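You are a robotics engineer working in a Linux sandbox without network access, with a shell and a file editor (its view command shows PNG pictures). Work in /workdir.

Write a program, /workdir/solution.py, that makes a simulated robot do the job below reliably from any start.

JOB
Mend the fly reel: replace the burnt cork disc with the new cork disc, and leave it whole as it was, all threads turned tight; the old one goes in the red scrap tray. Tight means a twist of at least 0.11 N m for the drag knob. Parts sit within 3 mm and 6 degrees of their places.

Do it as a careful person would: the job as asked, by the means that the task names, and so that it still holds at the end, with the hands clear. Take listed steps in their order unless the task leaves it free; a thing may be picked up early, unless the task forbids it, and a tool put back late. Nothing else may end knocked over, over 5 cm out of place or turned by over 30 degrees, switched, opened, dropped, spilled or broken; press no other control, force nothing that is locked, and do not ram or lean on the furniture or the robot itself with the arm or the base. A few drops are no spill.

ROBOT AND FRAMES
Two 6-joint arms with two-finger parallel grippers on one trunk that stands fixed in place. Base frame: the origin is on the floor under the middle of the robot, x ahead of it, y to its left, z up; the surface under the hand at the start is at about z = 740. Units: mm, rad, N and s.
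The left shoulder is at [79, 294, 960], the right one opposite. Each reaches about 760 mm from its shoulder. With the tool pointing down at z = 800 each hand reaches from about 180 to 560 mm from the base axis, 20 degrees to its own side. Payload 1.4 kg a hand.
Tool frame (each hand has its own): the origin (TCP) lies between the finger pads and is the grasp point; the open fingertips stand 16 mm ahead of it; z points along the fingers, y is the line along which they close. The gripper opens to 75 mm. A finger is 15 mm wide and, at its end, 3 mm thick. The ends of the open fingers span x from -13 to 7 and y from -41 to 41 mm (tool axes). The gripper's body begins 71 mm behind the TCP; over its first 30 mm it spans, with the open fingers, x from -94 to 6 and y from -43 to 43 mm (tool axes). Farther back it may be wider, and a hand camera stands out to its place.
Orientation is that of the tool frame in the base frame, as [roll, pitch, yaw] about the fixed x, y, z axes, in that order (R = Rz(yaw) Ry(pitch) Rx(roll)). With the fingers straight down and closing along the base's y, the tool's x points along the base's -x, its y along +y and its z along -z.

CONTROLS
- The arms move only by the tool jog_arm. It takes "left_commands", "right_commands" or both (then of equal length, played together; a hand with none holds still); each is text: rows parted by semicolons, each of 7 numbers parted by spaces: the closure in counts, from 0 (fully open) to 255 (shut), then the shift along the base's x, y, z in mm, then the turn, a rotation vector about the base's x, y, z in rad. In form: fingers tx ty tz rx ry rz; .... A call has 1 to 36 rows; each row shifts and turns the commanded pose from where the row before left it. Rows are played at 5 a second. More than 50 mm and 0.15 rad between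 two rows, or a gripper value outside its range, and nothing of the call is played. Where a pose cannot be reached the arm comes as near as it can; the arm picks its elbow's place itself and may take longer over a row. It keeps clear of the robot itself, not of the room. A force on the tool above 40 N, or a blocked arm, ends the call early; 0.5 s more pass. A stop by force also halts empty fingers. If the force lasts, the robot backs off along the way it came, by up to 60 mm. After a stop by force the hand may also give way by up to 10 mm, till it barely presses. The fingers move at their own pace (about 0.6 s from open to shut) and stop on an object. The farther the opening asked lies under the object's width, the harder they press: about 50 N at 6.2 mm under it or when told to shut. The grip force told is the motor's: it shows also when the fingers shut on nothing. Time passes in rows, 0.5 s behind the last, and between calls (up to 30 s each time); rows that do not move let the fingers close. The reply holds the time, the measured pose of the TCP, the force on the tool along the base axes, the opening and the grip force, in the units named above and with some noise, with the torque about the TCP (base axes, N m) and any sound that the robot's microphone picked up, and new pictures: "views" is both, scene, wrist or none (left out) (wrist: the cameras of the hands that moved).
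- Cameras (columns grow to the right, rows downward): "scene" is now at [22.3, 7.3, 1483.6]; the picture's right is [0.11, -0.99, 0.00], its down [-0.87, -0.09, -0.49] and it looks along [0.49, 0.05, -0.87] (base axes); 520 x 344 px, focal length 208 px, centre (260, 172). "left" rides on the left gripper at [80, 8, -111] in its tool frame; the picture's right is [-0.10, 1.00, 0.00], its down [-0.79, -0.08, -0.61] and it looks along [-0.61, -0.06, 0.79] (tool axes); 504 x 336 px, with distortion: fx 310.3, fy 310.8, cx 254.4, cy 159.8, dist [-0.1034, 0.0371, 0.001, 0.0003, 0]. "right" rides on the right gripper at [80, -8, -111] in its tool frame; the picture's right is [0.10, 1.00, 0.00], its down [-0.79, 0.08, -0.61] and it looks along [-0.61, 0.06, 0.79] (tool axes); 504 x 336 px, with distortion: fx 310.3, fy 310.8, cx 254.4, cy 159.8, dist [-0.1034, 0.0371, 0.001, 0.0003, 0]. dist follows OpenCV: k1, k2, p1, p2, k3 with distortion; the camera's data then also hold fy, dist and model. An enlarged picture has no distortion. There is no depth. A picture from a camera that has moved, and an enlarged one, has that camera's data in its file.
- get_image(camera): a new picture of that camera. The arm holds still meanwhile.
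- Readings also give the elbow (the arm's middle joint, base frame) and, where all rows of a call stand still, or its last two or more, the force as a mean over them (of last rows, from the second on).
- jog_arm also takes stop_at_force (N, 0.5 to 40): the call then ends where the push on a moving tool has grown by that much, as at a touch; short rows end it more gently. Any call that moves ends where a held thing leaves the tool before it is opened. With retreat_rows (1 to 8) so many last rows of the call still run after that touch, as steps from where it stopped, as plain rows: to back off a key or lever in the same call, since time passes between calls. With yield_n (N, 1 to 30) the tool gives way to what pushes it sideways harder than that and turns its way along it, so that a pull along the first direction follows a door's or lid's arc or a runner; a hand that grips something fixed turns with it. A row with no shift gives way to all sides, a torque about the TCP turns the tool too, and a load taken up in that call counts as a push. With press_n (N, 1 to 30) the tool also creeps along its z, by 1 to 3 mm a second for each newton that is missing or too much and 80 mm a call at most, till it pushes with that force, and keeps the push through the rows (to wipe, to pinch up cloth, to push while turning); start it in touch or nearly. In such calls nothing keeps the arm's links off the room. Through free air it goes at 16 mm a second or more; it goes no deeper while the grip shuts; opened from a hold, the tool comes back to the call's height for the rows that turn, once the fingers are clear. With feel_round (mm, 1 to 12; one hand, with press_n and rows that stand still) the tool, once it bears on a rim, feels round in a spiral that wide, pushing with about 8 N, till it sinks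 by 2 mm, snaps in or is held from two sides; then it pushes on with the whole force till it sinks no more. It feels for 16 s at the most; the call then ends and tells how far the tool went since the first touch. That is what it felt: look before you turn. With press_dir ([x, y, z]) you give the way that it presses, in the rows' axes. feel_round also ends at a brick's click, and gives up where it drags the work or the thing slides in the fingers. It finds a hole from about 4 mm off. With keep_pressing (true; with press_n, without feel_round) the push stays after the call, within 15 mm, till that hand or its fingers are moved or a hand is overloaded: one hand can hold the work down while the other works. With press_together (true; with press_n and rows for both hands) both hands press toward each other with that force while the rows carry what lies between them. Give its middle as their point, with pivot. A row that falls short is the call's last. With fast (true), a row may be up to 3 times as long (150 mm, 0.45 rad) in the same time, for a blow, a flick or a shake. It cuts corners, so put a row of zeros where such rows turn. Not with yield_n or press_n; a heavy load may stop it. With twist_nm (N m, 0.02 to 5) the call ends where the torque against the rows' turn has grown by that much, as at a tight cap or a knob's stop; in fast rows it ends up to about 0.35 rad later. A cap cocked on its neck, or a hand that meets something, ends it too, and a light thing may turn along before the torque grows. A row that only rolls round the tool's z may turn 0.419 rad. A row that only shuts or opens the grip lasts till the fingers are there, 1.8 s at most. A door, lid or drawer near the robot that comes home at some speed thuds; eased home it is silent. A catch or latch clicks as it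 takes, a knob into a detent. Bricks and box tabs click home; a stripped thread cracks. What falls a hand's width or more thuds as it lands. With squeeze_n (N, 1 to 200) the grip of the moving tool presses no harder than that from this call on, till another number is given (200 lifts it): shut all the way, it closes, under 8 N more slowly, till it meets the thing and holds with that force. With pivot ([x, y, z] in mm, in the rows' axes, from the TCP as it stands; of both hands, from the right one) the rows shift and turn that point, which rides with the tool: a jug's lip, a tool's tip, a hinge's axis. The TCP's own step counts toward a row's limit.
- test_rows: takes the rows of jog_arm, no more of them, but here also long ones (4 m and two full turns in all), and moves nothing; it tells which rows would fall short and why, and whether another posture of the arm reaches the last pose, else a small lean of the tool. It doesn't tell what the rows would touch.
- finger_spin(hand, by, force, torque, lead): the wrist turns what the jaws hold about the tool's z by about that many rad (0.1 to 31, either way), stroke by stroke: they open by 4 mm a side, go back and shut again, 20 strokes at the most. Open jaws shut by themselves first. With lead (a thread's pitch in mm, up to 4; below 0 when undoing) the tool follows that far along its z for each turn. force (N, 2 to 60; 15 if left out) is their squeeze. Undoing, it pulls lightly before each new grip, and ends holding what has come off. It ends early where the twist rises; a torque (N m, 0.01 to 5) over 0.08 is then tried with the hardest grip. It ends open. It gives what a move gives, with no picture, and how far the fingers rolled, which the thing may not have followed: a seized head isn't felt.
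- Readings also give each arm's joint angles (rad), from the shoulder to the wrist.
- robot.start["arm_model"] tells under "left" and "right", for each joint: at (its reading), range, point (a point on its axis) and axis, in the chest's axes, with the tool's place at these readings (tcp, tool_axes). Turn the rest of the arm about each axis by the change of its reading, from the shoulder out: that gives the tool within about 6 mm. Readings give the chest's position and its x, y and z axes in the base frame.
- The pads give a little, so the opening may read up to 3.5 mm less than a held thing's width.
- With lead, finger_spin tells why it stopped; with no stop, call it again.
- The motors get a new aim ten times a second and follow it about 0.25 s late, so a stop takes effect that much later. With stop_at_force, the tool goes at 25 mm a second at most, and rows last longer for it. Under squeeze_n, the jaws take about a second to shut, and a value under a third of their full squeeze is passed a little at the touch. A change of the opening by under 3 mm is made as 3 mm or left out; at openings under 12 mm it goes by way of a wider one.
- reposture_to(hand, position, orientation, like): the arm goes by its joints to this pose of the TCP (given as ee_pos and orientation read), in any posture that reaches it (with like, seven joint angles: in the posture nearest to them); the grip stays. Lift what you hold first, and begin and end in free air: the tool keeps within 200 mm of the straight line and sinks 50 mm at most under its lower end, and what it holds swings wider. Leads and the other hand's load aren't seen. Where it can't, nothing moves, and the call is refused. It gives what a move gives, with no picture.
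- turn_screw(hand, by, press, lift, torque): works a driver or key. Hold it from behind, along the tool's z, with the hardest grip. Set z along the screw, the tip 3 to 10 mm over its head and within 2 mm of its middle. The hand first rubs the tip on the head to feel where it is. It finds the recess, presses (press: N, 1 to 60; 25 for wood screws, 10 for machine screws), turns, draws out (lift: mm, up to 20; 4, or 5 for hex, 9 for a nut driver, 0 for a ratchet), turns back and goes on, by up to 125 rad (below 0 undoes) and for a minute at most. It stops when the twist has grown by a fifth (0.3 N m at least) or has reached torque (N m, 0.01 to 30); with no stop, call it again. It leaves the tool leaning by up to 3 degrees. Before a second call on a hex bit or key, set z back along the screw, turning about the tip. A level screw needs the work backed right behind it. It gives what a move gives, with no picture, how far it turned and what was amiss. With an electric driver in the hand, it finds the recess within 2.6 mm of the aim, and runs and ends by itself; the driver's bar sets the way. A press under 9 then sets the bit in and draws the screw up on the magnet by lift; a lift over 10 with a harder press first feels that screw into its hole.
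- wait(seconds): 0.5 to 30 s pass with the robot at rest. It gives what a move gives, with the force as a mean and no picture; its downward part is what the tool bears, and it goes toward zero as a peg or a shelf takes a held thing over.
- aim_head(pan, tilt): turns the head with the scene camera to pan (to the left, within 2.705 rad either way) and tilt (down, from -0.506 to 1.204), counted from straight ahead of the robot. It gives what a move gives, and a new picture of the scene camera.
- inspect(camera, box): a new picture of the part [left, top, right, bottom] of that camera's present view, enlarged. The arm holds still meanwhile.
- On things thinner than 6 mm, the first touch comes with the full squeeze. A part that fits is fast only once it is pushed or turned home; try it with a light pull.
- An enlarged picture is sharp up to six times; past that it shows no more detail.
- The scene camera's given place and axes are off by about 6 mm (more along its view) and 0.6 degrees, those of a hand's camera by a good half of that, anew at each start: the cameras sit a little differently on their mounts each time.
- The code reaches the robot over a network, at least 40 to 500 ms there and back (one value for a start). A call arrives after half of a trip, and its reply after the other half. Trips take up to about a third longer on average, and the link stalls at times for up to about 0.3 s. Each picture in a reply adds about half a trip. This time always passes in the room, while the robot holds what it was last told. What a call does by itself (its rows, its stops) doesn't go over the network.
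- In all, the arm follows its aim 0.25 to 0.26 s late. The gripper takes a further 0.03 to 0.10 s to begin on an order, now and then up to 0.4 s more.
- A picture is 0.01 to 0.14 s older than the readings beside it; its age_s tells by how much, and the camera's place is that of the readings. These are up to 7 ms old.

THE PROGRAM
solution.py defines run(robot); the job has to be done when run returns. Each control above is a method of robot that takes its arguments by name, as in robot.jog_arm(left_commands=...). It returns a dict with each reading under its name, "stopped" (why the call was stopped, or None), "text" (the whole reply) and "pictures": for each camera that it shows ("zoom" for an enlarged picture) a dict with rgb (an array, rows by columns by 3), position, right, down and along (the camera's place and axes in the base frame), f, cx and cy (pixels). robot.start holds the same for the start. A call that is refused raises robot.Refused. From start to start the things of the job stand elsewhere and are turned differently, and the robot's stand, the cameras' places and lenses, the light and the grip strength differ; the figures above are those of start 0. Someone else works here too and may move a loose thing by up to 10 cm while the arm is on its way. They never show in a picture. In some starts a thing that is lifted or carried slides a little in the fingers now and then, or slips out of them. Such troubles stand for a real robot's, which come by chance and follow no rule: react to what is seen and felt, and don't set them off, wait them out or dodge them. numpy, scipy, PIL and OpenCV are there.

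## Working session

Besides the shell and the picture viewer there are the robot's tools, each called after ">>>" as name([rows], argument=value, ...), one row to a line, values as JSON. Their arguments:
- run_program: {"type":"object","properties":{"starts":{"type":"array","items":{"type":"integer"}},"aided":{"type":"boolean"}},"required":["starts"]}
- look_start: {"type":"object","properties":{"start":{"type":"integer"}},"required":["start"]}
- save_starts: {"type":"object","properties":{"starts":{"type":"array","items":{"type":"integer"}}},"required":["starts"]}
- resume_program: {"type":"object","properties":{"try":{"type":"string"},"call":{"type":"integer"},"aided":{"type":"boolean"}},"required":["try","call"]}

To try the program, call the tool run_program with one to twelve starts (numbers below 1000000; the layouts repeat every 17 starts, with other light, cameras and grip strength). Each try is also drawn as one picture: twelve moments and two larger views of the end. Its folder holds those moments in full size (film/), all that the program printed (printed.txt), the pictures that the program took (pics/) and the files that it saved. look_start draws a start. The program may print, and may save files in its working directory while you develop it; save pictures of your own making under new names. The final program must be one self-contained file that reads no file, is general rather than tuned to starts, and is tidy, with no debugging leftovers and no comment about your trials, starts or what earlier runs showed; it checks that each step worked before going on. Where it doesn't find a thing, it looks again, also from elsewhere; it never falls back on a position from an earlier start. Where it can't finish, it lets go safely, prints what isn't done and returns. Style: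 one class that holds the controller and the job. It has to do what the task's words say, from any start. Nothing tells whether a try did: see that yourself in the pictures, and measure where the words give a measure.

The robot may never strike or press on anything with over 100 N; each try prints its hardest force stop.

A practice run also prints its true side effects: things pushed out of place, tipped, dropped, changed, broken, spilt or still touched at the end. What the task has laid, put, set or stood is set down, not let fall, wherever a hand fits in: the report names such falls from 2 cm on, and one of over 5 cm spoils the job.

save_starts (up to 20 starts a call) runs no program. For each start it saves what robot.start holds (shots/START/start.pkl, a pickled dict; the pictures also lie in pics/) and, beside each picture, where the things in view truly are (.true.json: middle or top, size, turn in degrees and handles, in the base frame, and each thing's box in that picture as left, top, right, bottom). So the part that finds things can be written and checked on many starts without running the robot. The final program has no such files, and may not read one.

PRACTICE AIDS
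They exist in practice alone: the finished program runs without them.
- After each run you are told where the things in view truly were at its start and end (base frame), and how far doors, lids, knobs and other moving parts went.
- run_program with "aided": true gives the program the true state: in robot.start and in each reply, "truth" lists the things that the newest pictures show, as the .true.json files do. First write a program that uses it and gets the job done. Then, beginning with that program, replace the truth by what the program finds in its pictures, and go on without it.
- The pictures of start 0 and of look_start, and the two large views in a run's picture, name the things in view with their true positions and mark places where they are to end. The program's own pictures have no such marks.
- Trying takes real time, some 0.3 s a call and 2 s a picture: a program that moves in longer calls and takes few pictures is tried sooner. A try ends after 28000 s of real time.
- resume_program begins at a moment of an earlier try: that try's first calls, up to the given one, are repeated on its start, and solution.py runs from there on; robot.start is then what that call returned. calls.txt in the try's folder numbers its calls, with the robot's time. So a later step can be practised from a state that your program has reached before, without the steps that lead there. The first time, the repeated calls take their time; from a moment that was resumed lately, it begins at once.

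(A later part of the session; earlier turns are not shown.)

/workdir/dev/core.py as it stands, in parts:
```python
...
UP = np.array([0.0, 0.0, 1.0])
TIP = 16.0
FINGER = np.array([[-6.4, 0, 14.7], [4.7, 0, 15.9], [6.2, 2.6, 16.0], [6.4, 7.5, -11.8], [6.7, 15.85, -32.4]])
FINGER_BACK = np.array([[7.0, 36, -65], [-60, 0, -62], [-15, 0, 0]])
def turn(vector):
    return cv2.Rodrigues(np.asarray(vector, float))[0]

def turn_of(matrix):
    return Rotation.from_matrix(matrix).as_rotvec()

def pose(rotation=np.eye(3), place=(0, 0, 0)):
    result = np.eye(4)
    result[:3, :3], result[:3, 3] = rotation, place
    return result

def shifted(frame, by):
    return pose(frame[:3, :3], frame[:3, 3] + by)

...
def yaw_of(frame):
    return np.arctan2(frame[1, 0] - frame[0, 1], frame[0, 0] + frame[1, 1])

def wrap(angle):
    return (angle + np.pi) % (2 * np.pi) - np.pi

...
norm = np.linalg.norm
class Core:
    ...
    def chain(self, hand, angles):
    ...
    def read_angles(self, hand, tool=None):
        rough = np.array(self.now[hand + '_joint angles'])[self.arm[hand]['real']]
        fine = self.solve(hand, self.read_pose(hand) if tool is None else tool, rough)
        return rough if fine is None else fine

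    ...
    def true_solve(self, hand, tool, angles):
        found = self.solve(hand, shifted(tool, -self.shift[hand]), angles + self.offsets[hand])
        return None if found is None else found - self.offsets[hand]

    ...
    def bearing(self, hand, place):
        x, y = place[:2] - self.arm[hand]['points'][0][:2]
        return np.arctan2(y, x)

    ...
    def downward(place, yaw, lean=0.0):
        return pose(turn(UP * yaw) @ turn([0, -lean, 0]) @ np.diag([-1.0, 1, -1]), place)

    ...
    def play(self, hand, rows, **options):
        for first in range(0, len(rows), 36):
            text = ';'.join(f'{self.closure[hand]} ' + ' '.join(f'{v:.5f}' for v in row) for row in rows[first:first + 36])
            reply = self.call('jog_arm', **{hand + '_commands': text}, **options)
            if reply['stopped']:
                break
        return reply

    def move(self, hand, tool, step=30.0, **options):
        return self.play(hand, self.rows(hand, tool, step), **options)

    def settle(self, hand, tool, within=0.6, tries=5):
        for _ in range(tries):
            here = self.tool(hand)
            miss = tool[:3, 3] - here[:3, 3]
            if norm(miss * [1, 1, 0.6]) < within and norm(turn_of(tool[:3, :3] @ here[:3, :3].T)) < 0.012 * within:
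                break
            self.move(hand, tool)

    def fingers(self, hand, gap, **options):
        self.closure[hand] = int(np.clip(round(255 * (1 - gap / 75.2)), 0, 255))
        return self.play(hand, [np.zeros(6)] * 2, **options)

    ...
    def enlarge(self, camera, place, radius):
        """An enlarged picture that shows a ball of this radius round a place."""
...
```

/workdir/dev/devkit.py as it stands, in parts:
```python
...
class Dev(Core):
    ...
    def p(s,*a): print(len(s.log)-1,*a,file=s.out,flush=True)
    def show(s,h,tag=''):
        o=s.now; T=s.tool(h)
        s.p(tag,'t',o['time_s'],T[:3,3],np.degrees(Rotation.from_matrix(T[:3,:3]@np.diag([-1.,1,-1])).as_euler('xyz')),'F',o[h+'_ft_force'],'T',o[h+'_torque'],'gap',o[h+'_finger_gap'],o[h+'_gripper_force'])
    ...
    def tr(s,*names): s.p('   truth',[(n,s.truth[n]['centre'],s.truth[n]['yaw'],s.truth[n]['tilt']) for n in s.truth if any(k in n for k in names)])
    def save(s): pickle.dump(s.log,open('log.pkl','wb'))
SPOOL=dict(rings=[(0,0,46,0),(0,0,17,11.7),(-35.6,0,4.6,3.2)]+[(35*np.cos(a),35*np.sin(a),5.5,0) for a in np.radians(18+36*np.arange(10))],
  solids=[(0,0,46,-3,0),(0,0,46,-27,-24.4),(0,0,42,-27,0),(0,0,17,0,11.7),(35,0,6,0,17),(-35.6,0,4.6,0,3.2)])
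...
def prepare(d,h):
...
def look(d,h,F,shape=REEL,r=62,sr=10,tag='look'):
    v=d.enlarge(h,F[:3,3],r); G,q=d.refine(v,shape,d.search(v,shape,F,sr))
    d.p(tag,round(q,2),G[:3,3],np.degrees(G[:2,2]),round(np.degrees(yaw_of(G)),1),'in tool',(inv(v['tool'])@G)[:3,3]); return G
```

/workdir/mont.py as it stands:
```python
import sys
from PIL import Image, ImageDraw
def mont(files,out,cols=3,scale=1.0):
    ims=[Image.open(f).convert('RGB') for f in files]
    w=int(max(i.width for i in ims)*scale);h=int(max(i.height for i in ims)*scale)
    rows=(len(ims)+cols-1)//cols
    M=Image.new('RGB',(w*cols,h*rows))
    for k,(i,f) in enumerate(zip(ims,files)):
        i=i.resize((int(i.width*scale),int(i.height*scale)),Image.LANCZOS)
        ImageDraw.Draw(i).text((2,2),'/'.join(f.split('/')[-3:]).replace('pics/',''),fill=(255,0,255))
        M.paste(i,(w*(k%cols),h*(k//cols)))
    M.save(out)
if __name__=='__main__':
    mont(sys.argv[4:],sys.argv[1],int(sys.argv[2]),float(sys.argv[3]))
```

```bash
cd /workdir; cat $(ls -d runs/* | tail -1)/out.txt | sed 's/  */ /g; s/ t [0-9.]* / /' | cut -c1-200 | grep -v " press \|unpress\|back"
```

```text
3 mount 0.9868421052631579 [-0.82 1.98 -0.51]
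5 0.8945868945868946 [378.66 16.77 776.98] [383.96 11.5 775.98] [-0. -0.35 0.54 -3.9 -0.13 0. ] [-9.3 9.1 1.28]
7 0.8935185185185185 [381.07 12.58 775.53] [383.2 12.36 775.68] [-0.01 -0.39 0.44 -3.78 0.07 2.42] [-8.57 9.93 0.84]
9 0.8958333333333334 [383.08 11.65 777.22] [383.09 11.36 776.76] [-0.01 -0.43 0.45 -3.86 -0.02 2.34] [-8.69 10.3 0.18]
11 0.8594771241830066 [384.49 12.09 775.55] [384.23 12.2 775.68] [-0.01 -0.36 0.57 -4.01 -0.01 2.62] [-8.55 10.38 1.33]
13 0.9097387173396675 [383.99 12.58 776.46] [384. 12.62 776.35] [-0.01 -0.32 0.59 -4.07 0.02 2.71] [-8.64 10.44 1.66]
16 look 0.86 [383.22 11.58 776.91] [-0.11 -0.05] -111.6 in tool [-3.46 0.98 52.69]
23 [381.97 12.06 808.05] [ -0.04 -0.16 -140.01] F [-0.8, 0.9, -0.8] T [-0.03, 0.0, 0.01] gap 38.0 0.1
24 look 0.83 [383.66 12.22 776.47] [-0.15 -0.14] -111.7 in tool [ 0.96 0.92 31.87]
25 grip [382.36 11.66 808.65] [ 0.36 -0.06 -140.11] F [1.5, -1.9, 0.1] T [0.03, 0.1, 0.01] gap 26.6 49.4
26 cmd [ 0. 0. -3.] pos [ 0.1 -0.1 -0.1] F [1.44, -1.69, 1.37] dq [-0.02 -4.1 -5.04 9.14 0. -0.01] tau [ 0.11 -0.71 -0.86 -0.33 0.05 -0.07]
27 cmd [ 0. 0. -6.] pos [ 0.2 0.1 -0.2] F [1.87, -2.41, 2.96] dq [-0.49 -9.14 -8.39 17.53 0.03 -0.49] tau [ 0.25 -1.4 -1.4 -0.42 0.03 -0.14]
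28 cmd [ 0. 0. -9.] pos [-0. -0.1 -0.3] F [2.28, -2.36, 3.95] dq [ 0.15 -13.91 -12.24 26.15 -0.01 0.15] tau [ 0.13 -1.8 -1.66 -0.42 0.13 -0.17]
29 cmd [ 0. 0. -12.] pos [ 0.2 0.1 -0.4] F [1.97, -2.68, 5.21] dq [ -0.56 -20.74 -12.5 31.25 -0.15 -0.55] tau [ 0.29 -2.33 -1.96 -0.42 0.02 -0.14]
30 cmd [ 3. 0. -12.] pos [ 1. 0.6 -0.6] F [-2.65, 1.68, 3.82] dq [ 2.41 -25.14 -3.32 28.46 -0.26 4.4 ] tau [ 0.21 -0.87 0.41 1. -0.07 0.14]
31 cmd [ -3. 0. -12.] pos [-0.9 -0.3 -0.3] F [2.53, -2.43, 3.89] dq [ -2.71 -23.6 -8.11 20.58 1.24 -3.58] tau [ 0.07 -1.82 -1.75 -0.5 0.1 -0.17]
32 cmd [ 0. 3. -12.] pos [ 0.4 1.2 -0.1] F [1.77, -2.98, 4.16] dq [ 2.47 -23.57 -9.04 21.47 0.74 4.58] tau [ 0.38 -1.9 -1.76 -0.46 0.01 -0.08]
33 cmd [ 0. -3. -12.] pos [-0.1 -1. -0.3] F [-3.59, 4.48, 3.46] dq [ -2.15 -24.87 -4.72 29.42 2.06 -1.03] tau [-0.35 -0.58 1.13 1.38 0.01 0.2 ]
34 cmd [ 0. 0. -12.] pos [ 0.3 -0.5 -0.3] F [1.72, -1.76, 3.7] dq [ 1. -16.96 -19.3 36.08 1.87 2.12] tau [ 0.02 -1.74 -1.49 -0.39 0.03 -0.06]
35 cmd [ 0. 0. -9.] pos [ 0.5 -0. -0.4] F [0.9, -1.29, 2.12] dq [ -0.12 -12.45 -14.09 26.37 1.88 2. ] tau [ 0.14 -0.95 -0.84 -0.19 -0.04 -0.05]
36 cmd [ 0. 0. -6.] pos [ 0.4 -0.1 -0.4] F [-0.16, 0.36, 0.79] dq [ 0.23 -7.78 -9.63 17.23 1.97 0.35] tau [-0.09 -0.2 0.02 0.17 0.04 0.04]
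37 cmd [ 0. 0. -3.] pos [ 0.3 -0.1 -0.2] F [0.38, -0.49, 0.2] dq [ 0.4 -3.46 -5.4 8.68 1.96 0.52] tau [ 0.01 -0.1 -0.17 -0.07 0.02 0.01]
38 cmd [0. 0. 0.] pos [ 0.3 0.1 -0.2] F [-0.85, 0.44, -0.01] dq [ 0.1 0.78 -0.18 -0.77 1.98 0.21] tau [ 0.05 0.19 0.35 0.26 -0.03 0.09]
39 look 0.83 [383.62 12.49 776.38] [-0.1 -0.22] -111.6 in tool [ 0.84 -0.18 32.25]
41 turned [383.02 10.17 807.89] [ 0.31 0.02 54.37] F [-3.9, 2.4, 0.6] T [0.12, 0.03, -0.04] gap 26.8 49.6
43 open [381.81 11.26 808.36] [ 0.71 -0.06 54.31] F [-0.4, -0.5, -1.2] T [-0.03, -0.05, -0.03] gap 37.8 0.0
44 look 0.63 [381.79 10.09 775.44] [0.07 0.26] -113.9 in tool [ 0.73 -1.11 32.99]
44 truth [('reel frame', [382.0, 0.0, 769.0], -99.0, 0), ('reel spool', [377.0, 1.0, 771.0], -99.0, 0), ('drag knob', [377.0, 1.0, 797.0], 83.0, 0)]
52 turned [380.2 5.15 806.46] [ 0.1 0.48 53.71] F [2.0, -1.9, 0.6] T [0.04, -0.13, -0.04] gap 26.3 50.1
54 open [380.71 6.32 806.67] [ 0.07 -0.09 53.69] F [1.5, -1.2, -0.4] T [-0.04, -0.02, -0.03] gap 38.3 0.0
55 look 0.54 [381.15 5.9 774.86] [0.12 0.45] -116.4 in tool [-0.11 -0.3 31.77]
55 truth [('reel frame', [381.0, -2.0, 769.0], -87.0, 0), ('reel spool', [375.0, -3.0, 771.0], -87.0, 0), ('drag knob', [375.0, -3.0, 798.0], -82.0, 0)]
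63 turned [380.06 1.69 809.51] [-0.59 0.56 54.11] F [2.2, -2.3, 2.6] T [0.12, 0.0, -0.06] gap 26.8 50.3
65 open [380.37 2.19 809.47] [-0.48 0.45 54.17] F [0.5, 0.2, -0.1] T [-0.03, -0.05, -0.02] gap 37.8 0.1
66 look 0.8 [381.29 2.11 775.69] [0.16 0.32] -115.1 in tool [-0.96 -0.26 33.96]
66 truth [('reel frame', [381.0, -5.0, 769.0], -79.0, 0), ('reel spool', [376.0, -6.0, 771.0], -79.0, 0), ('drag knob', [375.0, -6.0, 798.0], 112.0, 0)]
74 turned [381.57 -0.05 809.74] [-0.25 0.35 54.52] F [6.5, -5.4, 1.5] T [0.18, -0.07, -0.09] gap 26.3 49.9
76 open [380.87 0.14 809.55] [ 0.03 0.34 54.46] F [-1.9, 0.5, 0.0] T [-0.05, 0.02, -0.05] gap 38.3 0.0
77 look 0.83 [382.14 -0.09 775.6 ] [ 0.37 -0.18] -112.4 in tool [-0.75 -0.68 33.72]
77 truth [('reel frame', [382.0, -7.0, 769.0], -76.0, 0), ('reel spool', [376.0, -8.0, 771.0], -77.0, 0), ('drag knob', [376.0, -8.0, 799.0], -53.0, 0)]
83 turned [379.8 -3.86 809.3 ] [ 0.74 0.77 53.28] F [-5.2, 3.6, 0.6] T [-0.05, -0.07, -0.08] gap 26.8 49.6
85 open [380.53 -2.92 809.9 ] [ 0.74 0.77 53.51] F [0.3, -1.3, -0.8] T [-0.04, -0.02, -0.03] gap 38.0 0.0
86 look 0.51 [380.62 -3.1 775.29] [0.15 0.87] -111.5 in tool [-0.74 -0.44 34.69]
86 truth [('reel frame', [380.0, -10.0, 769.0], -68.0, 0), ('reel spool', [374.0, -12.0, 771.0], -68.0, 0), ('drag knob', [374.0, -12.0, 799.0], 140.0, 0)]
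94 turned [378.96 -5.37 810.67] [-0.34 0.87 53.86] F [1.1, -1.6, -0.6] T [0.03, 0.08, -0.05] gap 26.5 50.1
96 open [379.38 -4.58 810.25] [-0.25 0.48 54.11] F [1.5, -0.5, 0.4] T [-0.03, 0.02, 0.0] gap 38.3 0.0
97 look 0.54 [381.1 -3.11 775.75] [1.05 1.21] -109.5 in tool [-2.77 0.09 34.63]
97 truth [('reel frame', [380.0, -9.0, 769.0], -67.0, 0), ('reel spool', [375.0, -11.0, 771.0], -67.0, 0), ('drag knob', [375.0, -12.0, 800.0], -25.0, 0)]
103 turned [382.3 -6.71 810.07] [-0.31 0.36 53.95] F [4.0, -3.2, 0.1] T [0.11, 0.03, -0.01] gap 26.8 49.9
105 open [380.3 -4.42 810.03] [ 0.42 0.04 53.91] F [-0.7, 0.5, -0.1] T [-0.03, -0.04, -0.03] gap 37.8 0.2
106 look 0.55 [383.25 -4.63 777.07] [0.89 0.87] -108.1 in tool [-2.04 -2.23 33.33]
106 truth [('reel frame', [382.0, -9.0, 769.0], -49.0, 0), ('reel spool', [377.0, -13.0, 771.0], -49.0, 0), ('drag knob', [377.0, -13.0, 800.0], 170.0, 0)]
111 turned [379.45 -9.16 812.55] [ 0.75 0.94 53.73] F [6.5, -6.0, 1.0] T [-0.09, 0.0, -0.01] gap 26.5 49.7
113 open [380.37 -7.88 811.95] [ 0.72 0.32 53.77] F [0.4, -0.1, -0.9] T [-0.05, 0.02, -0.02] gap 38.3 0.2
114 look 0.49 [380.65 -7.82 776. ] [0.01 0.92] -107.6 in tool [-0.77 -0.4 36.1 ]
114 truth [('reel frame', [378.0, -12.0, 769.0], -44.0, 0), ('reel spool', [374.0, -16.0, 771.0], -44.0, 0), ('drag knob', [374.0, -17.0, 801.0], 4.0, 0)]
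120 turned [377.15 -13.5 812.47] [ 0.4 0.86 53.28] F [-1.5, -1.5, 1.9] T [0.02, -0.16, -0.05] gap 26.6 49.8
122 open [377.57 -12.1 813.26] [ 0.73 0.55 53.3 ] F [-0.8, 0.5, -0.5] T [-0.05, 0.03, -0.03] gap 37.6 0.0
123 look 0.61 [378.63 -10.95 775.7 ] [-0.65 0.16] -113.2 in tool [-2.13 -0.52 37.59]
123 truth [('reel frame', [376.0, -15.0, 769.0], -41.0, 0), ('reel spool', [372.0, -19.0, 771.0], -41.0, 0), ('drag knob', [372.0, -20.0, 802.0], -164.0, 0)]
```

```bash
cd /workdir/dev
python3 - <<'E'
s=open('core.py').read()
s=s.replace('''    def move(self, hand, tool, step''','''    def loaded(self, hand, angles, push):
        """The pose to command so that the tool, blocked at these motor angles, pushes down with this force."""
        tool, axes, points = self.chain(hand, angles)
        torques = np.cross(axes, tool[:3, 3] - points)[:, 2] * push / 1000
        return self.chain(hand, angles - torques / STIFFNESS)[0]

    @staticmethod
    def steps(poses):
        rows = []
        for before, after in zip(poses[:-1], poses[1:]):
            row = np.r_[after[:3, 3] - before[:3, 3], turn_of(after[:3, :3] @ before[:3, :3].T)]
            parts = int(np.ceil(max(norm(row[:3]) / 40, norm(row[3:]) / 0.145, 1e-6)))
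            rows += [row / parts] * parts
        return rows

    def twist(self, hand, angle, push, rise=0.0, pace=0.13, **options):
        angles, tool = self.read_angles(hand), self.tool(hand)
        poses = [self.loaded(hand, angles, push * share) for share in (0, 0.5, 1, 1)]
        count = int(np.ceil(abs(angle) / pace))
        for share in np.arange(1, count + 1) / count:
            angles = self.true_solve(hand, pose(turn(UP * angle * share) @ tool[:3, :3], tool[:3, 3] + UP * rise * share), angles)
            poses.append(self.loaded(hand, angles, push))
        self.play(hand, self.steps(poses), **options)
        self.show(hand, 'turned')
        return self.play(hand, self.steps([self.loaded(hand, angles, push * share) for share in (1, 0.5, 0)]))

    def move(self, hand, tool, step''').replace("TIP = 16.0","TIP = 16.0\nSTIFFNESS = np.array([80.0, 80, 80, 10, 10, 10])")
open('core.py','w').write(s)
E
cat > e6.py <<'E'
def run(robot):
    d=Dev(robot); h='left'
    try:
        F,a=prepare(d,h)
        d.fingers(h,38)
        a0=a-1.7
        d.move(h,d.downward(F[:3,3]+[0,0,55],a0)); F=look(d,h,F)
        d.settle(h,d.downward(F[:3,3]+[0,0,48],a0)); d.settle(h,d.downward(F[:3,3]+[0,0,32],a0)); d.show(h)
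        for k in range(18):
            d.fingers(h,0,squeeze_n=200)
            d.twist(h,3.4,10 if k==0 else 7,.54)
            d.fingers(h,38); d.show(h,'open')
            F=look(d,h,F); d.tr('reel f','knob','spool')
            kz=d.truth['drag knob']['centre'][2]-797
            d.settle(h,d.downward(F[:3,3]+[0,0,32+kz],a0))
    finally: d.save()
E
cat core.py devkit.py e6.py > ../solution.py
```

```text
(no output)
```

>>> run_program(starts=[0], aided=true)

```text
start 0: the program ran to its end; ended at 368 s after 177 calls; force stops 0; side effects: none; picture: runs/008_start0/film.png
truly, at the start (base frame, mm): reel frame middle [383.0, 2.0, 769.0], turned -111.0 degrees; new cork disc middle [434.0, 373.0, 760.0], turned -114.0 degrees; reel spool middle [378.0, 4.0, 771.0], turned -111.0 degrees; drag knob middle [378.0, 4.0, 797.0], turned -111.0 degrees; red scrap tray top [499.0, -157.0, 744.0], turned 96.0 degrees; reel service board middle [474.0, 309.0, 750.0], turned -114.0 degrees; scrap tray middle [499.0, -157.0, 751.0], turned -84.0 degrees; leaflet middle [713.0, 116.0, 873.0], turned -90.0 degrees
truly, at the end (base frame, mm): reel frame middle [384.0, -3.0, 769.0], turned -107.0 degrees; new cork disc middle [434.0, 373.0, 760.0], turned -114.0 degrees; reel spool middle [378.0, -1.0, 771.0], turned -109.0 degrees; drag knob middle [378.0, -2.0, 803.0], turned 159.0 degrees; red scrap tray top [499.0, -157.0, 744.0], turned 96.0 degrees; scrap tray middle [499.0, -157.0, 751.0], turned -84.0 degrees; reel service board middle [474.0, 309.0, 750.0], turned -114.0 degrees; leaflet middle [713.0, 116.0, 873.0], turned -90.0 degrees
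```

```bash
cd /workdir; cat $(ls -d runs/* | tail -1)/out.txt | sed 's/  */ /g; s/ t [0-9.]* / /; s/\.0,/,/g; s/reel //g' | cut -c1-200 | tail -n +9 | grep -v " open \|look"; grep " open " $(ls -d runs/* | tail -1)/out.txt | head -5
```

```text
25 turned [384.25 13.04 806.9 ] [ 0.04 -0.92 54.51] F [-0.7, 0.2, 10.1] T [0.14, -0.15, -0.05] gap 26.8 50.4
28 truth [('frame', [384, 2, 769.0], -111, 0), ('spool', [378, 4, 771.0], -111, 0), ('drag knob', [378, 4, 797.0], 84, 0)]
35 turned [385.48 12.8 807.08] [ 0.66 -0.31 54.18] F [-3.6, 2.3, 5.1] T [-0.15, -0.27, -0.08] gap 26.3 50.1
38 truth [('frame', [383, 2, 769.0], -110, 0), ('spool', [378, 4, 771.0], -112, 0), ('drag knob', [378, 4, 798.0], -82, 0)]
43 turned [383.75 12.55 807.32] [ 0.88 -0.43 54.07] F [-1.7, 1.1, 5.7] T [-0.25, -0.28, -0.03] gap 26.8 50.0
46 truth [('frame', [383, 2, 769.0], -110, 0), ('spool', [378, 4, 771.0], -112, 0), ('drag knob', [378, 4, 799.0], 112, 0)]
50 turned [383.44 12.26 808.57] [ 0.37 -0.23 54.06] F [5.8, -4.4, 4.9] T [0.13, 0.09, -0.05] gap 26.5 50.0
53 truth [('frame', [383, 2, 769.0], -110, 0), ('spool', [377, 4, 771.0], -112, 0), ('drag knob', [377, 4, 799.0], -53, 0)]
58 turned [382.92 11.54 809.6 ] [ 0.26 -0.23 53.95] F [4.6, -3.2, 5.0] T [0, -0.03, -0.05] gap 26.8 50.4
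61 truth [('frame', [383, 1, 769.0], -109, 0), ('spool', [377, 3, 771.0], -111, 0), ('drag knob', [377, 3, 800.0], 142, 0)]
68 turned [383.12 10.71 811.54] [ 0.38 -0.14 53.66] F [1.9, -1, 5.8] T [-0.05, -0.1, -0.05] gap 26.3 49.8
71 truth [('frame', [383, 0, 769.0], -109, 0), ('spool', [378, 2, 771.0], -111, 0), ('drag knob', [378, 2, 800.0], -23, 0)]
76 turned [383.84 11.31 808.48] [ 0.94 -0.34 53.66] F [0.8, -0.2, 4.1] T [-0.26, -0.31, -0.05] gap 26.8 49.8
79 truth [('frame', [383, 1, 769.0], -109, 0), ('spool', [377, 3, 771.0], -111, 0), ('drag knob', [377, 2, 801.0], 171, 0)]
86 turned [382.92 10.21 812.11] [ 0.26 -0.26 54.18] F [2.5, -0.7, 6.6] T [-0.08, -0.1, 0.0] gap 26.3 50.3
89 truth [('frame', [383, 0, 769.0], -109, 0), ('spool', [377, 2, 771.0], -111, 0), ('drag knob', [377, 2, 801.0], 6, 0)]
96 turned [382.4 9.39 811.57] [ 0.38 -0.1 53.94] F [-1.8, 1.6, 7.8] T [-0.09, -0.15, -0.05] gap 26.6 50.1
99 truth [('frame', [383, -1, 769.0], -108, 0), ('spool', [377, 1, 771.0], -110, 0), ('drag knob', [377, 1, 802.0], -160, 0)]
104 turned [383.02 8.97 811.31] [ 0.65 -0.38 54.3 ] F [-0.6, 0.7, 5.3] T [-0.14, -0.19, -0.05] gap 26.5 49.9
107 truth [('frame', [383, -1, 769.0], -108, 0), ('spool', [378, 1, 771.0], -110, 0), ('drag knob', [377, 1, 802.0], 36, 0)]
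112 turned [383.52 9.45 810.34] [ 0.82 -0.53 53.97] F [-4.1, 1.6, 6.2] T [-0.18, -0.14, 0.03] gap 26.8 50.3
115 truth [('frame', [383, -2, 769.0], -108, 0), ('spool', [378, 0, 771.0], -110, 0), ('drag knob', [377, 0, 803.0], -130, 0)]
119 turned [382.89 8.03 811.95] [ 0.48 -0.39 53.9 ] F [-0.2, 0.9, 5.1] T [-0.12, -0.15, -0.01] gap 26.5 50.2
122 truth [('frame', [383, -2, 769.0], -108, 0), ('spool', [378, 0, 771.0], -110, 0), ('drag knob', [378, 0, 803.0], 65, 0)]
129 turned [383.31 8.22 812.3 ] [ 0.64 -0.51 53.97] F [5.6, -4.5, 4.4] T [-0.06, -0.07, -0.06] gap 26.8 50.1
132 truth [('frame', [383, -2, 769.0], -108, 0), ('spool', [378, 0, 771.0], -110, 0), ('drag knob', [377, 0, 803.0], -100, 0)]
136 turned [382.48 6.78 812.57] [ 0.76 -0.5 53.91] F [4.8, -4.5, 3.9] T [-0.06, -0.07, -0.05] gap 26.5 50.4
139 truth [('frame', [383, -2, 769.0], -108, 0), ('spool', [378, 0, 771.0], -110, 0), ('drag knob', [378, 0, 803.0], 97, 0)]
143 turned [382.58 6.79 811.53] [ 0.54 -0.39 53.79] F [0.6, -0.3, 5.7] T [-0.13, -0.14, -0.05] gap 26.8 50.6
146 truth [('frame', [383, -2, 769.0], -108, 0), ('spool', [378, 0, 771.0], -110, 0), ('drag knob', [377, 0, 803.0], -69, 0)]
152 turned [384.02 8.04 812.12] [ 0.59 -0.39 54.07] F [6.5, -4.3, 5.7] T [-0.01, -0.03, -0.04] gap 26.3 50.0
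155 truth [('frame', [383, -2, 769.0], -107, 0), ('spool', [378, 0, 771.0], -110, 0), ('drag knob', [378, 0, 803.0], 126, 0)]
162 turned [384.84 9.46 811.05] [ 0.46 -0.68 53.98] F [4.8, -4.6, 4.5] T [-0.05, -0.05, 0.05] gap 26.8 50.2
165 truth [('frame', [383, -2, 769.0], -107, 0), ('spool', [378, 0, 771.0], -110, 0), ('drag knob', [377, -1, 803.0], -39, 0)]
169 turned [384.93 8.02 811.7 ] [ 0.63 -0.69 53.92] F [3.5, -2.9, 4.5] T [-0.02, -0.03, -0.02] gap 26.3 50.3
172 truth [('frame', [384, -3, 769.0], -107, 0), ('spool', [378, -1, 771.0], -109, 0), ('drag knob', [378, -2, 803.0], 159, 0)]
27 open t 42.7 [383.75  12.79 808.11] [-0.04 -0.36 54.48] F [-0.1, 0.0, -0.7] T [0.04, -0.04, 0.01] gap 37.8 0.1
37 open t 62.6 [384.58  12.41 807.92] [ 0.9  -0.02 54.45] F [0.2, -0.3, 0.1] T [0.01, 0.02, -0.02] gap 38.3 0.0
45 open t 80.8 [382.93  11.34 808.84] [ 0.78 -0.14 53.94] F [0.9, -0.4, -0.6] T [-0.04, -0.03, -0.02] gap 38.0 0.0
52 open t 98.0 [383.24  10.98 810.83] [ 0.51  0.13 54.38] F [-0.8, 0.0, 0.3] T [-0.03, -0.04, 0.0] gap 38.3 0.1
60 open t 116.2 [382.22  10.85 810.92] [ 0.51  0.12 54.15] F [-0.6, 0.4, -0.1] T [-0.02, -0.01, 0.0] gap 37.8 0.0
```

```bash
cd /workdir/dev
cat >> devkit.py <<'E'
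def undo(d,h,F,a):
    d.fingers(h,38); a0=a-1.7
    d.move(h,d.downward(F[:3,3]+[0,0,55],a0)); F=look(d,h,F)
    d.settle(h,d.downward(F[:3,3]+[0,0,48],a0)); d.settle(h,d.downward(F[:3,3]+[0,0,32],a0))
    for k in range(12):
        d.fingers(h,0,squeeze_n=200); d.twist(h,3.4,10,.54); d.fingers(h,38)
        d.settle(h,d.downward(F[:3,3]+[0,0,32+min(6,.54*(k+1))],a0 if k<11 else a))
    return look(d,h,F)
def survey(d,h,c,a,r,z=30):
    for y,l,dz in ((0,0,0),(1.2,0,0),(-1.2,0,0),(0,.5,0),(0,.75,5)):
        d.move(h,d.downward(c+[0,0,z+dz],a+y,l)); d.enlarge(h,c,r)
    d.move(h,d.downward(c+[0,0,z],a))
def lay(d,h,xy,z,gap,yaw=None):
    T=d.tool(h); p=np.r_[xy,z]; a=d.bearing(h,p) if yaw is None else yaw
    d.move(h,d.downward(np.r_[xy,T[2,3]],a)); d.move(h,d.downward(p+[0,0,12],a)); d.settle(h,d.downward(p+[0,0,5],a),1,2); d.show(h,'above')
    d.play(h,[np.r_[0,0,-4,0,0,0]]*2+[np.zeros(6)]*2); d.show(h,'down'); d.fingers(h,gap); d.show(h,'let go')
    d.move(h,d.downward(p+[0,0,35],a)); return a
E
cat > e7.py <<'E'
def run(robot):
    d=Dev(robot); h='left'
    try:
        F,a=prepare(d,h); F=undo(d,h,F,a); c=F[:3,3]
        d.settle(h,d.downward(c+[0,0,38],a)); d.fingers(h,0,squeeze_n=20)
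        d.move(h,d.downward(c+[0,0,65],a),5); d.show(h,'knob up'); d.enlarge(h,c+[0,0,30],62); d.enlarge(h,d.tool(h)[:3,3],25); d.tr('reel f','knob','spool')
        d.move(h,d.downward(c+[0,0,90],a))
        b=lay(d,h,[315,240],760,42); d.enlarge(h,np.array([315,240,750.]),25); d.tr('knob')
        d.move(h,d.downward(np.array([315,240,860.]),b)); d.move(h,d.downward(c+[0,0,80],a))
        survey(d,h,c+[0,0,12],a,30,40)
        F=look(d,h,F,SPOOL); c=F[:3,3]; y=a+wrap(2*(yaw_of(F)-a))/2
        d.fingers(h,48); d.settle(h,d.downward(c+[0,0,35],y)); d.settle(h,d.downward(c+[0,0,18.5],y)); look(d,h,F,SPOOL)
        d.fingers(h,0,squeeze_n=40); look(d,h,F,SPOOL); d.show(h,'spool grip')
        for z in (35,55,75,95):
            d.move(h,d.downward(c+[0,0,z],y),5); d.show(h,'lift'); look(d,h,shifted(F,[0,0,z-18.5]),SPOOL); d.tr('reel f','spool')
        b=lay(d,h,[335,135],740+27+18.5,48,y); d.enlarge(h,np.array([335,135,760.]),62); d.tr('spool')
        d.move(h,d.downward(np.array([335,135,860.]),b)); d.move(h,d.downward(c+[0,0,80],a)); d.fingers(h,75)
        survey(d,h,c+[0,0,-10],a,60,62); survey(d,h,c+[0,0,-5],a,30,57)
        d.p(list(d.truth.values())); d.p(c,a)
    finally: d.save()
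E
cat core.py devkit.py e7.py > ../solution.py
```

```text
(no output)
```

>>> run_program(starts=[0], aided=true)

```text
start 0: the program ran to its end; ended at 355 s after 200 calls; force stops 0; side effects: none; picture: runs/009_start0/film.png
truly, at the start (base frame, mm): reel frame middle [383.0, 2.0, 769.0], turned -111.0 degrees; new cork disc middle [434.0, 373.0, 760.0], turned -114.0 degrees; reel spool middle [378.0, 4.0, 771.0], turned -111.0 degrees; drag knob middle [378.0, 4.0, 797.0], turned -111.0 degrees; red scrap tray top [499.0, -157.0, 744.0], turned 96.0 degrees; reel service board middle [474.0, 309.0, 750.0], turned -114.0 degrees; scrap tray middle [499.0, -157.0, 751.0], turned -84.0 degrees; leaflet middle [713.0, 116.0, 873.0], turned -90.0 degrees
truly, at the end (base frame, mm): reel frame middle [382.0, 1.0, 769.0], turned -109.0 degrees; new cork disc middle [434.0, 373.0, 760.0], turned -114.0 degrees; ratchet plate middle [376.0, 3.0, 766.0], turned -109.0 degrees; reel spool middle [331.0, 123.0, 762.0], turned -109.0 degrees; drag knob middle [313.0, 230.0, 749.0], turned 87.0 degrees; burnt cork disc middle [376.0, 3.0, 756.0], turned -109.0 degrees; red scrap tray top [499.0, -157.0, 744.0], turned 96.0 degrees; scrap tray middle [499.0, -157.0, 751.0], turned -84.0 degrees; reel service board middle [474.0, 309.0, 750.0], turned -114.0 degrees; leaflet middle [713.0, 116.0, 873.0], turned -90.0 degrees
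```

```bash
cd /workdir; R=$(ls -d runs/* | tail -1); cat $R/out.txt | sed 's/  */ /g; s/ t [0-9.]* / /; s/\.0,/,/g; s/reel //g' | cut -c1-1400 | tail -n +9 | grep -v "turned"; python3 mont.py /tmp/a.png 4 0.8 $(ls $R/pics/*zoom.png | tail -n +9 | head -24);  python3 mont.py /tmp/b.png 3 1 $(ls $R/pics/*zoom.png | tail -n 6)
```

```text
116 look 0.81 [381.39 10.14 776.22] [0.01 0.56] -109.9 in tool [-0.37 -2.38 37.24]
122 knob up [380.97 10.09 839.15] [ 0.25 0.19 -42.94] F [0.9, -1, -0.4] T [-0.03, 0, -0.02] gap 26.6 18.4
124 truth [('frame', [383, 1, 769.0], -109, 0), ('spool', [377, 3, 771.0], -109, 0), ('drag knob', [376, 3, 827.0], 57, 0)]
129 above [315.13 239.4 763.73] [ -0.13 -0.2 -13.33] F [-0.2, 1.5, -0.2] T [0.01, -0.01, -0.02] gap 26.6 18.5
130 down [316.44 239. 758.83] [ -0.1 -0.43 -13.15] F [-0.7, 0.3, 1.4] T [-0.01, -0.05, -0.01] gap 26.6 18.8
131 let go [316.65 238.99 758.28] [ -0.05 -0.6 -13.15] F [0, 0.1, 0.9] T [0.01, 0.03, 0.0] gap 41.8 0.0
133 truth [('drag knob', [313, 230, 749.0], 87, 0)]
147 look 0.85 [382.59 11.26 776.35] [-0.3 0.27] -109.6 in tool [-0.19 1.43 56.31]
157 look 0.85 [382.04 11.31 777.15] [-0.27 -0.61] -109.8 in tool [-0.42 -0.12 16.68]
159 look 0.81 [381.87 11.26 777.55] [-0.01 -0.78] -109.6 in tool [-0.85 0.14 16.48]
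159 spool grip [381.95 11.71 794.34] [ -0.24 0.12 -109.53] F [-1, 1.8, -0.5] T [0, -0.03, 0.01] gap 33.1 37.8
160 lift [381.97 11.79 804.86] [ -0.47 0.19 -109.47] F [0.3, 0.4, -1.9] T [0.04, 0.01, -0.01] gap 33.1 38.0
161 look 0.77 [380.75 9.68 785.74] [0.4 0.11] -109.6 in tool [-2.58 -0.22 19. ]
161 truth [('frame', [382, 1, 769.0], -109, 0), ('spool', [376, 3, 782.0], -109, 0)]
162 lift [381.8 12.06 830.88] [ -0.12 0.13 -109.7 ] F [0.5, 0.1, -1.5] T [-0.03, -0.02, -0.03] gap 33.1 38.0
163 look 0.79 [381.72 11.25 814. ] [ 0.7 -0.91] -109.7 in tool [-0.92 0.14 16.84]
163 truth [('frame', [382, 1, 769.0], -109, 0), ('spool', [376, 3, 808.0], -109, 0)]
164 lift [384.17 10. 852.6 ] [ 0.05 0.01 -109.71] F [1.9, -2.4, -1.4] T [-0.01, 0.01, -0.02] gap 33.1 38.1
165 look 0.72 [383.24 8.14 834.23] [-0.02 0.01] -109.9 in tool [-2.38 -0.01 18.51]
165 truth [('frame', [382, 1, 769.0], -109, 0), ('spool', [378, 1, 829.0], -109, 0)]
166 lift [382.79 11.47 871.29] [ 0.16 0. -109.71] F [-0.1, -1.2, -1.9] T [-0.02, -0.02, -0.02] gap 33.1 38.0
167 look 0.81 [382.3 10.81 854.02] [ 0.92 -0.38] -110.0 in tool [-1.12 -0.02 17.08]
167 truth [('frame', [382, 1, 769.0], -109, 0), ('spool', [377, 2, 848.0], -109, 0)]
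171 above [336.2 134.72 789.64] [ -0.05 -0.06 -109.44] F [-4.1, 2.7, -0.4] T [-0.02, -0.06, 0.06] gap 33.1 38.1
172 down [337.69 133.01 784.71] [ 0.46 -0.25 -109.51] F [0.2, 0.6, -1.0] T [0, 0.03, 0.04] gap 33.1 38.2
173 let go [337.39 133.41 783.09] [ 0.35 -0.19 -109.5 ] F [0.9, -0.8, -0.1] T [0.02, 0.02, 0.0] gap 48.2 0.1
175 truth [('spool', [331, 123, 762.0], -109, 0)]
200 [{'name': 'frame', 'centre': [382, 1, 769.0], 'size': [104, 116, 58.0], 'yaw': -109, 'tilt': 0, 'foot_top_z': [740, 798.0]}, {'name': 'new cork disc', 'centre': [434, 373, 760.0], 'size': [42, 42, 8.0], 'yaw': -114, 'tilt': 0, 'foot_top_z': [756, 764.0]}, {'name': 'spool', 'centre': [331, 123, 762.0], 'size': [92, 92, 44.0], 'yaw': -109, 'tilt': 0, 'foot_top_z': [740, 784.0]}, {'name': 'drag knob', 'centre': [313, 230, 749.0], 'size': [28, 28, 18.0], 'yaw': 87, 'tilt': 0, 'foot_top_z': [740, 758.0]}, {'name': 'red scrap tray', 'top': [499, -157, 744.0], 'size': [100, 80.0], 'yaw': 96.0}, {'name': 'service board', 'centre': [474, 309, 750.0], 'size': [160, 200, 21.0], 'yaw': -114, 'tilt': 0, 'foot_top_z': [740, 761.0]}, {'name': 'scrap tray', 'centre': [499, -157, 751.0], 'size': [110, 90, 22.0], 'yaw': -84, 'tilt': 0, 'foot_top_z': [740, 762.0]}, {'name': 'leaflet', 'centre': [713, 116, 873.0], 'size': [420, 193, 265.0], 'yaw': -90, 'tilt': 0, 'foot_top_z': [740, 1005.0]}, {'name': 'ratchet plate', 'centre': [376, 3, 766.0], 'size': [40, 40, 12.0], 'yaw': -109, 'tilt': 0, 'foot_top_z': [760, 772.0]}, {'name': 'burnt cork disc', 'centre': [376, 3, 756.0], 'size': [42, 42, 8.0], 'yaw': -109, 'tilt': 0, 'foot_top_z': [752, 760.0]}]
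200 [382.59 11.26 776.35] -0.7492548379624998
```

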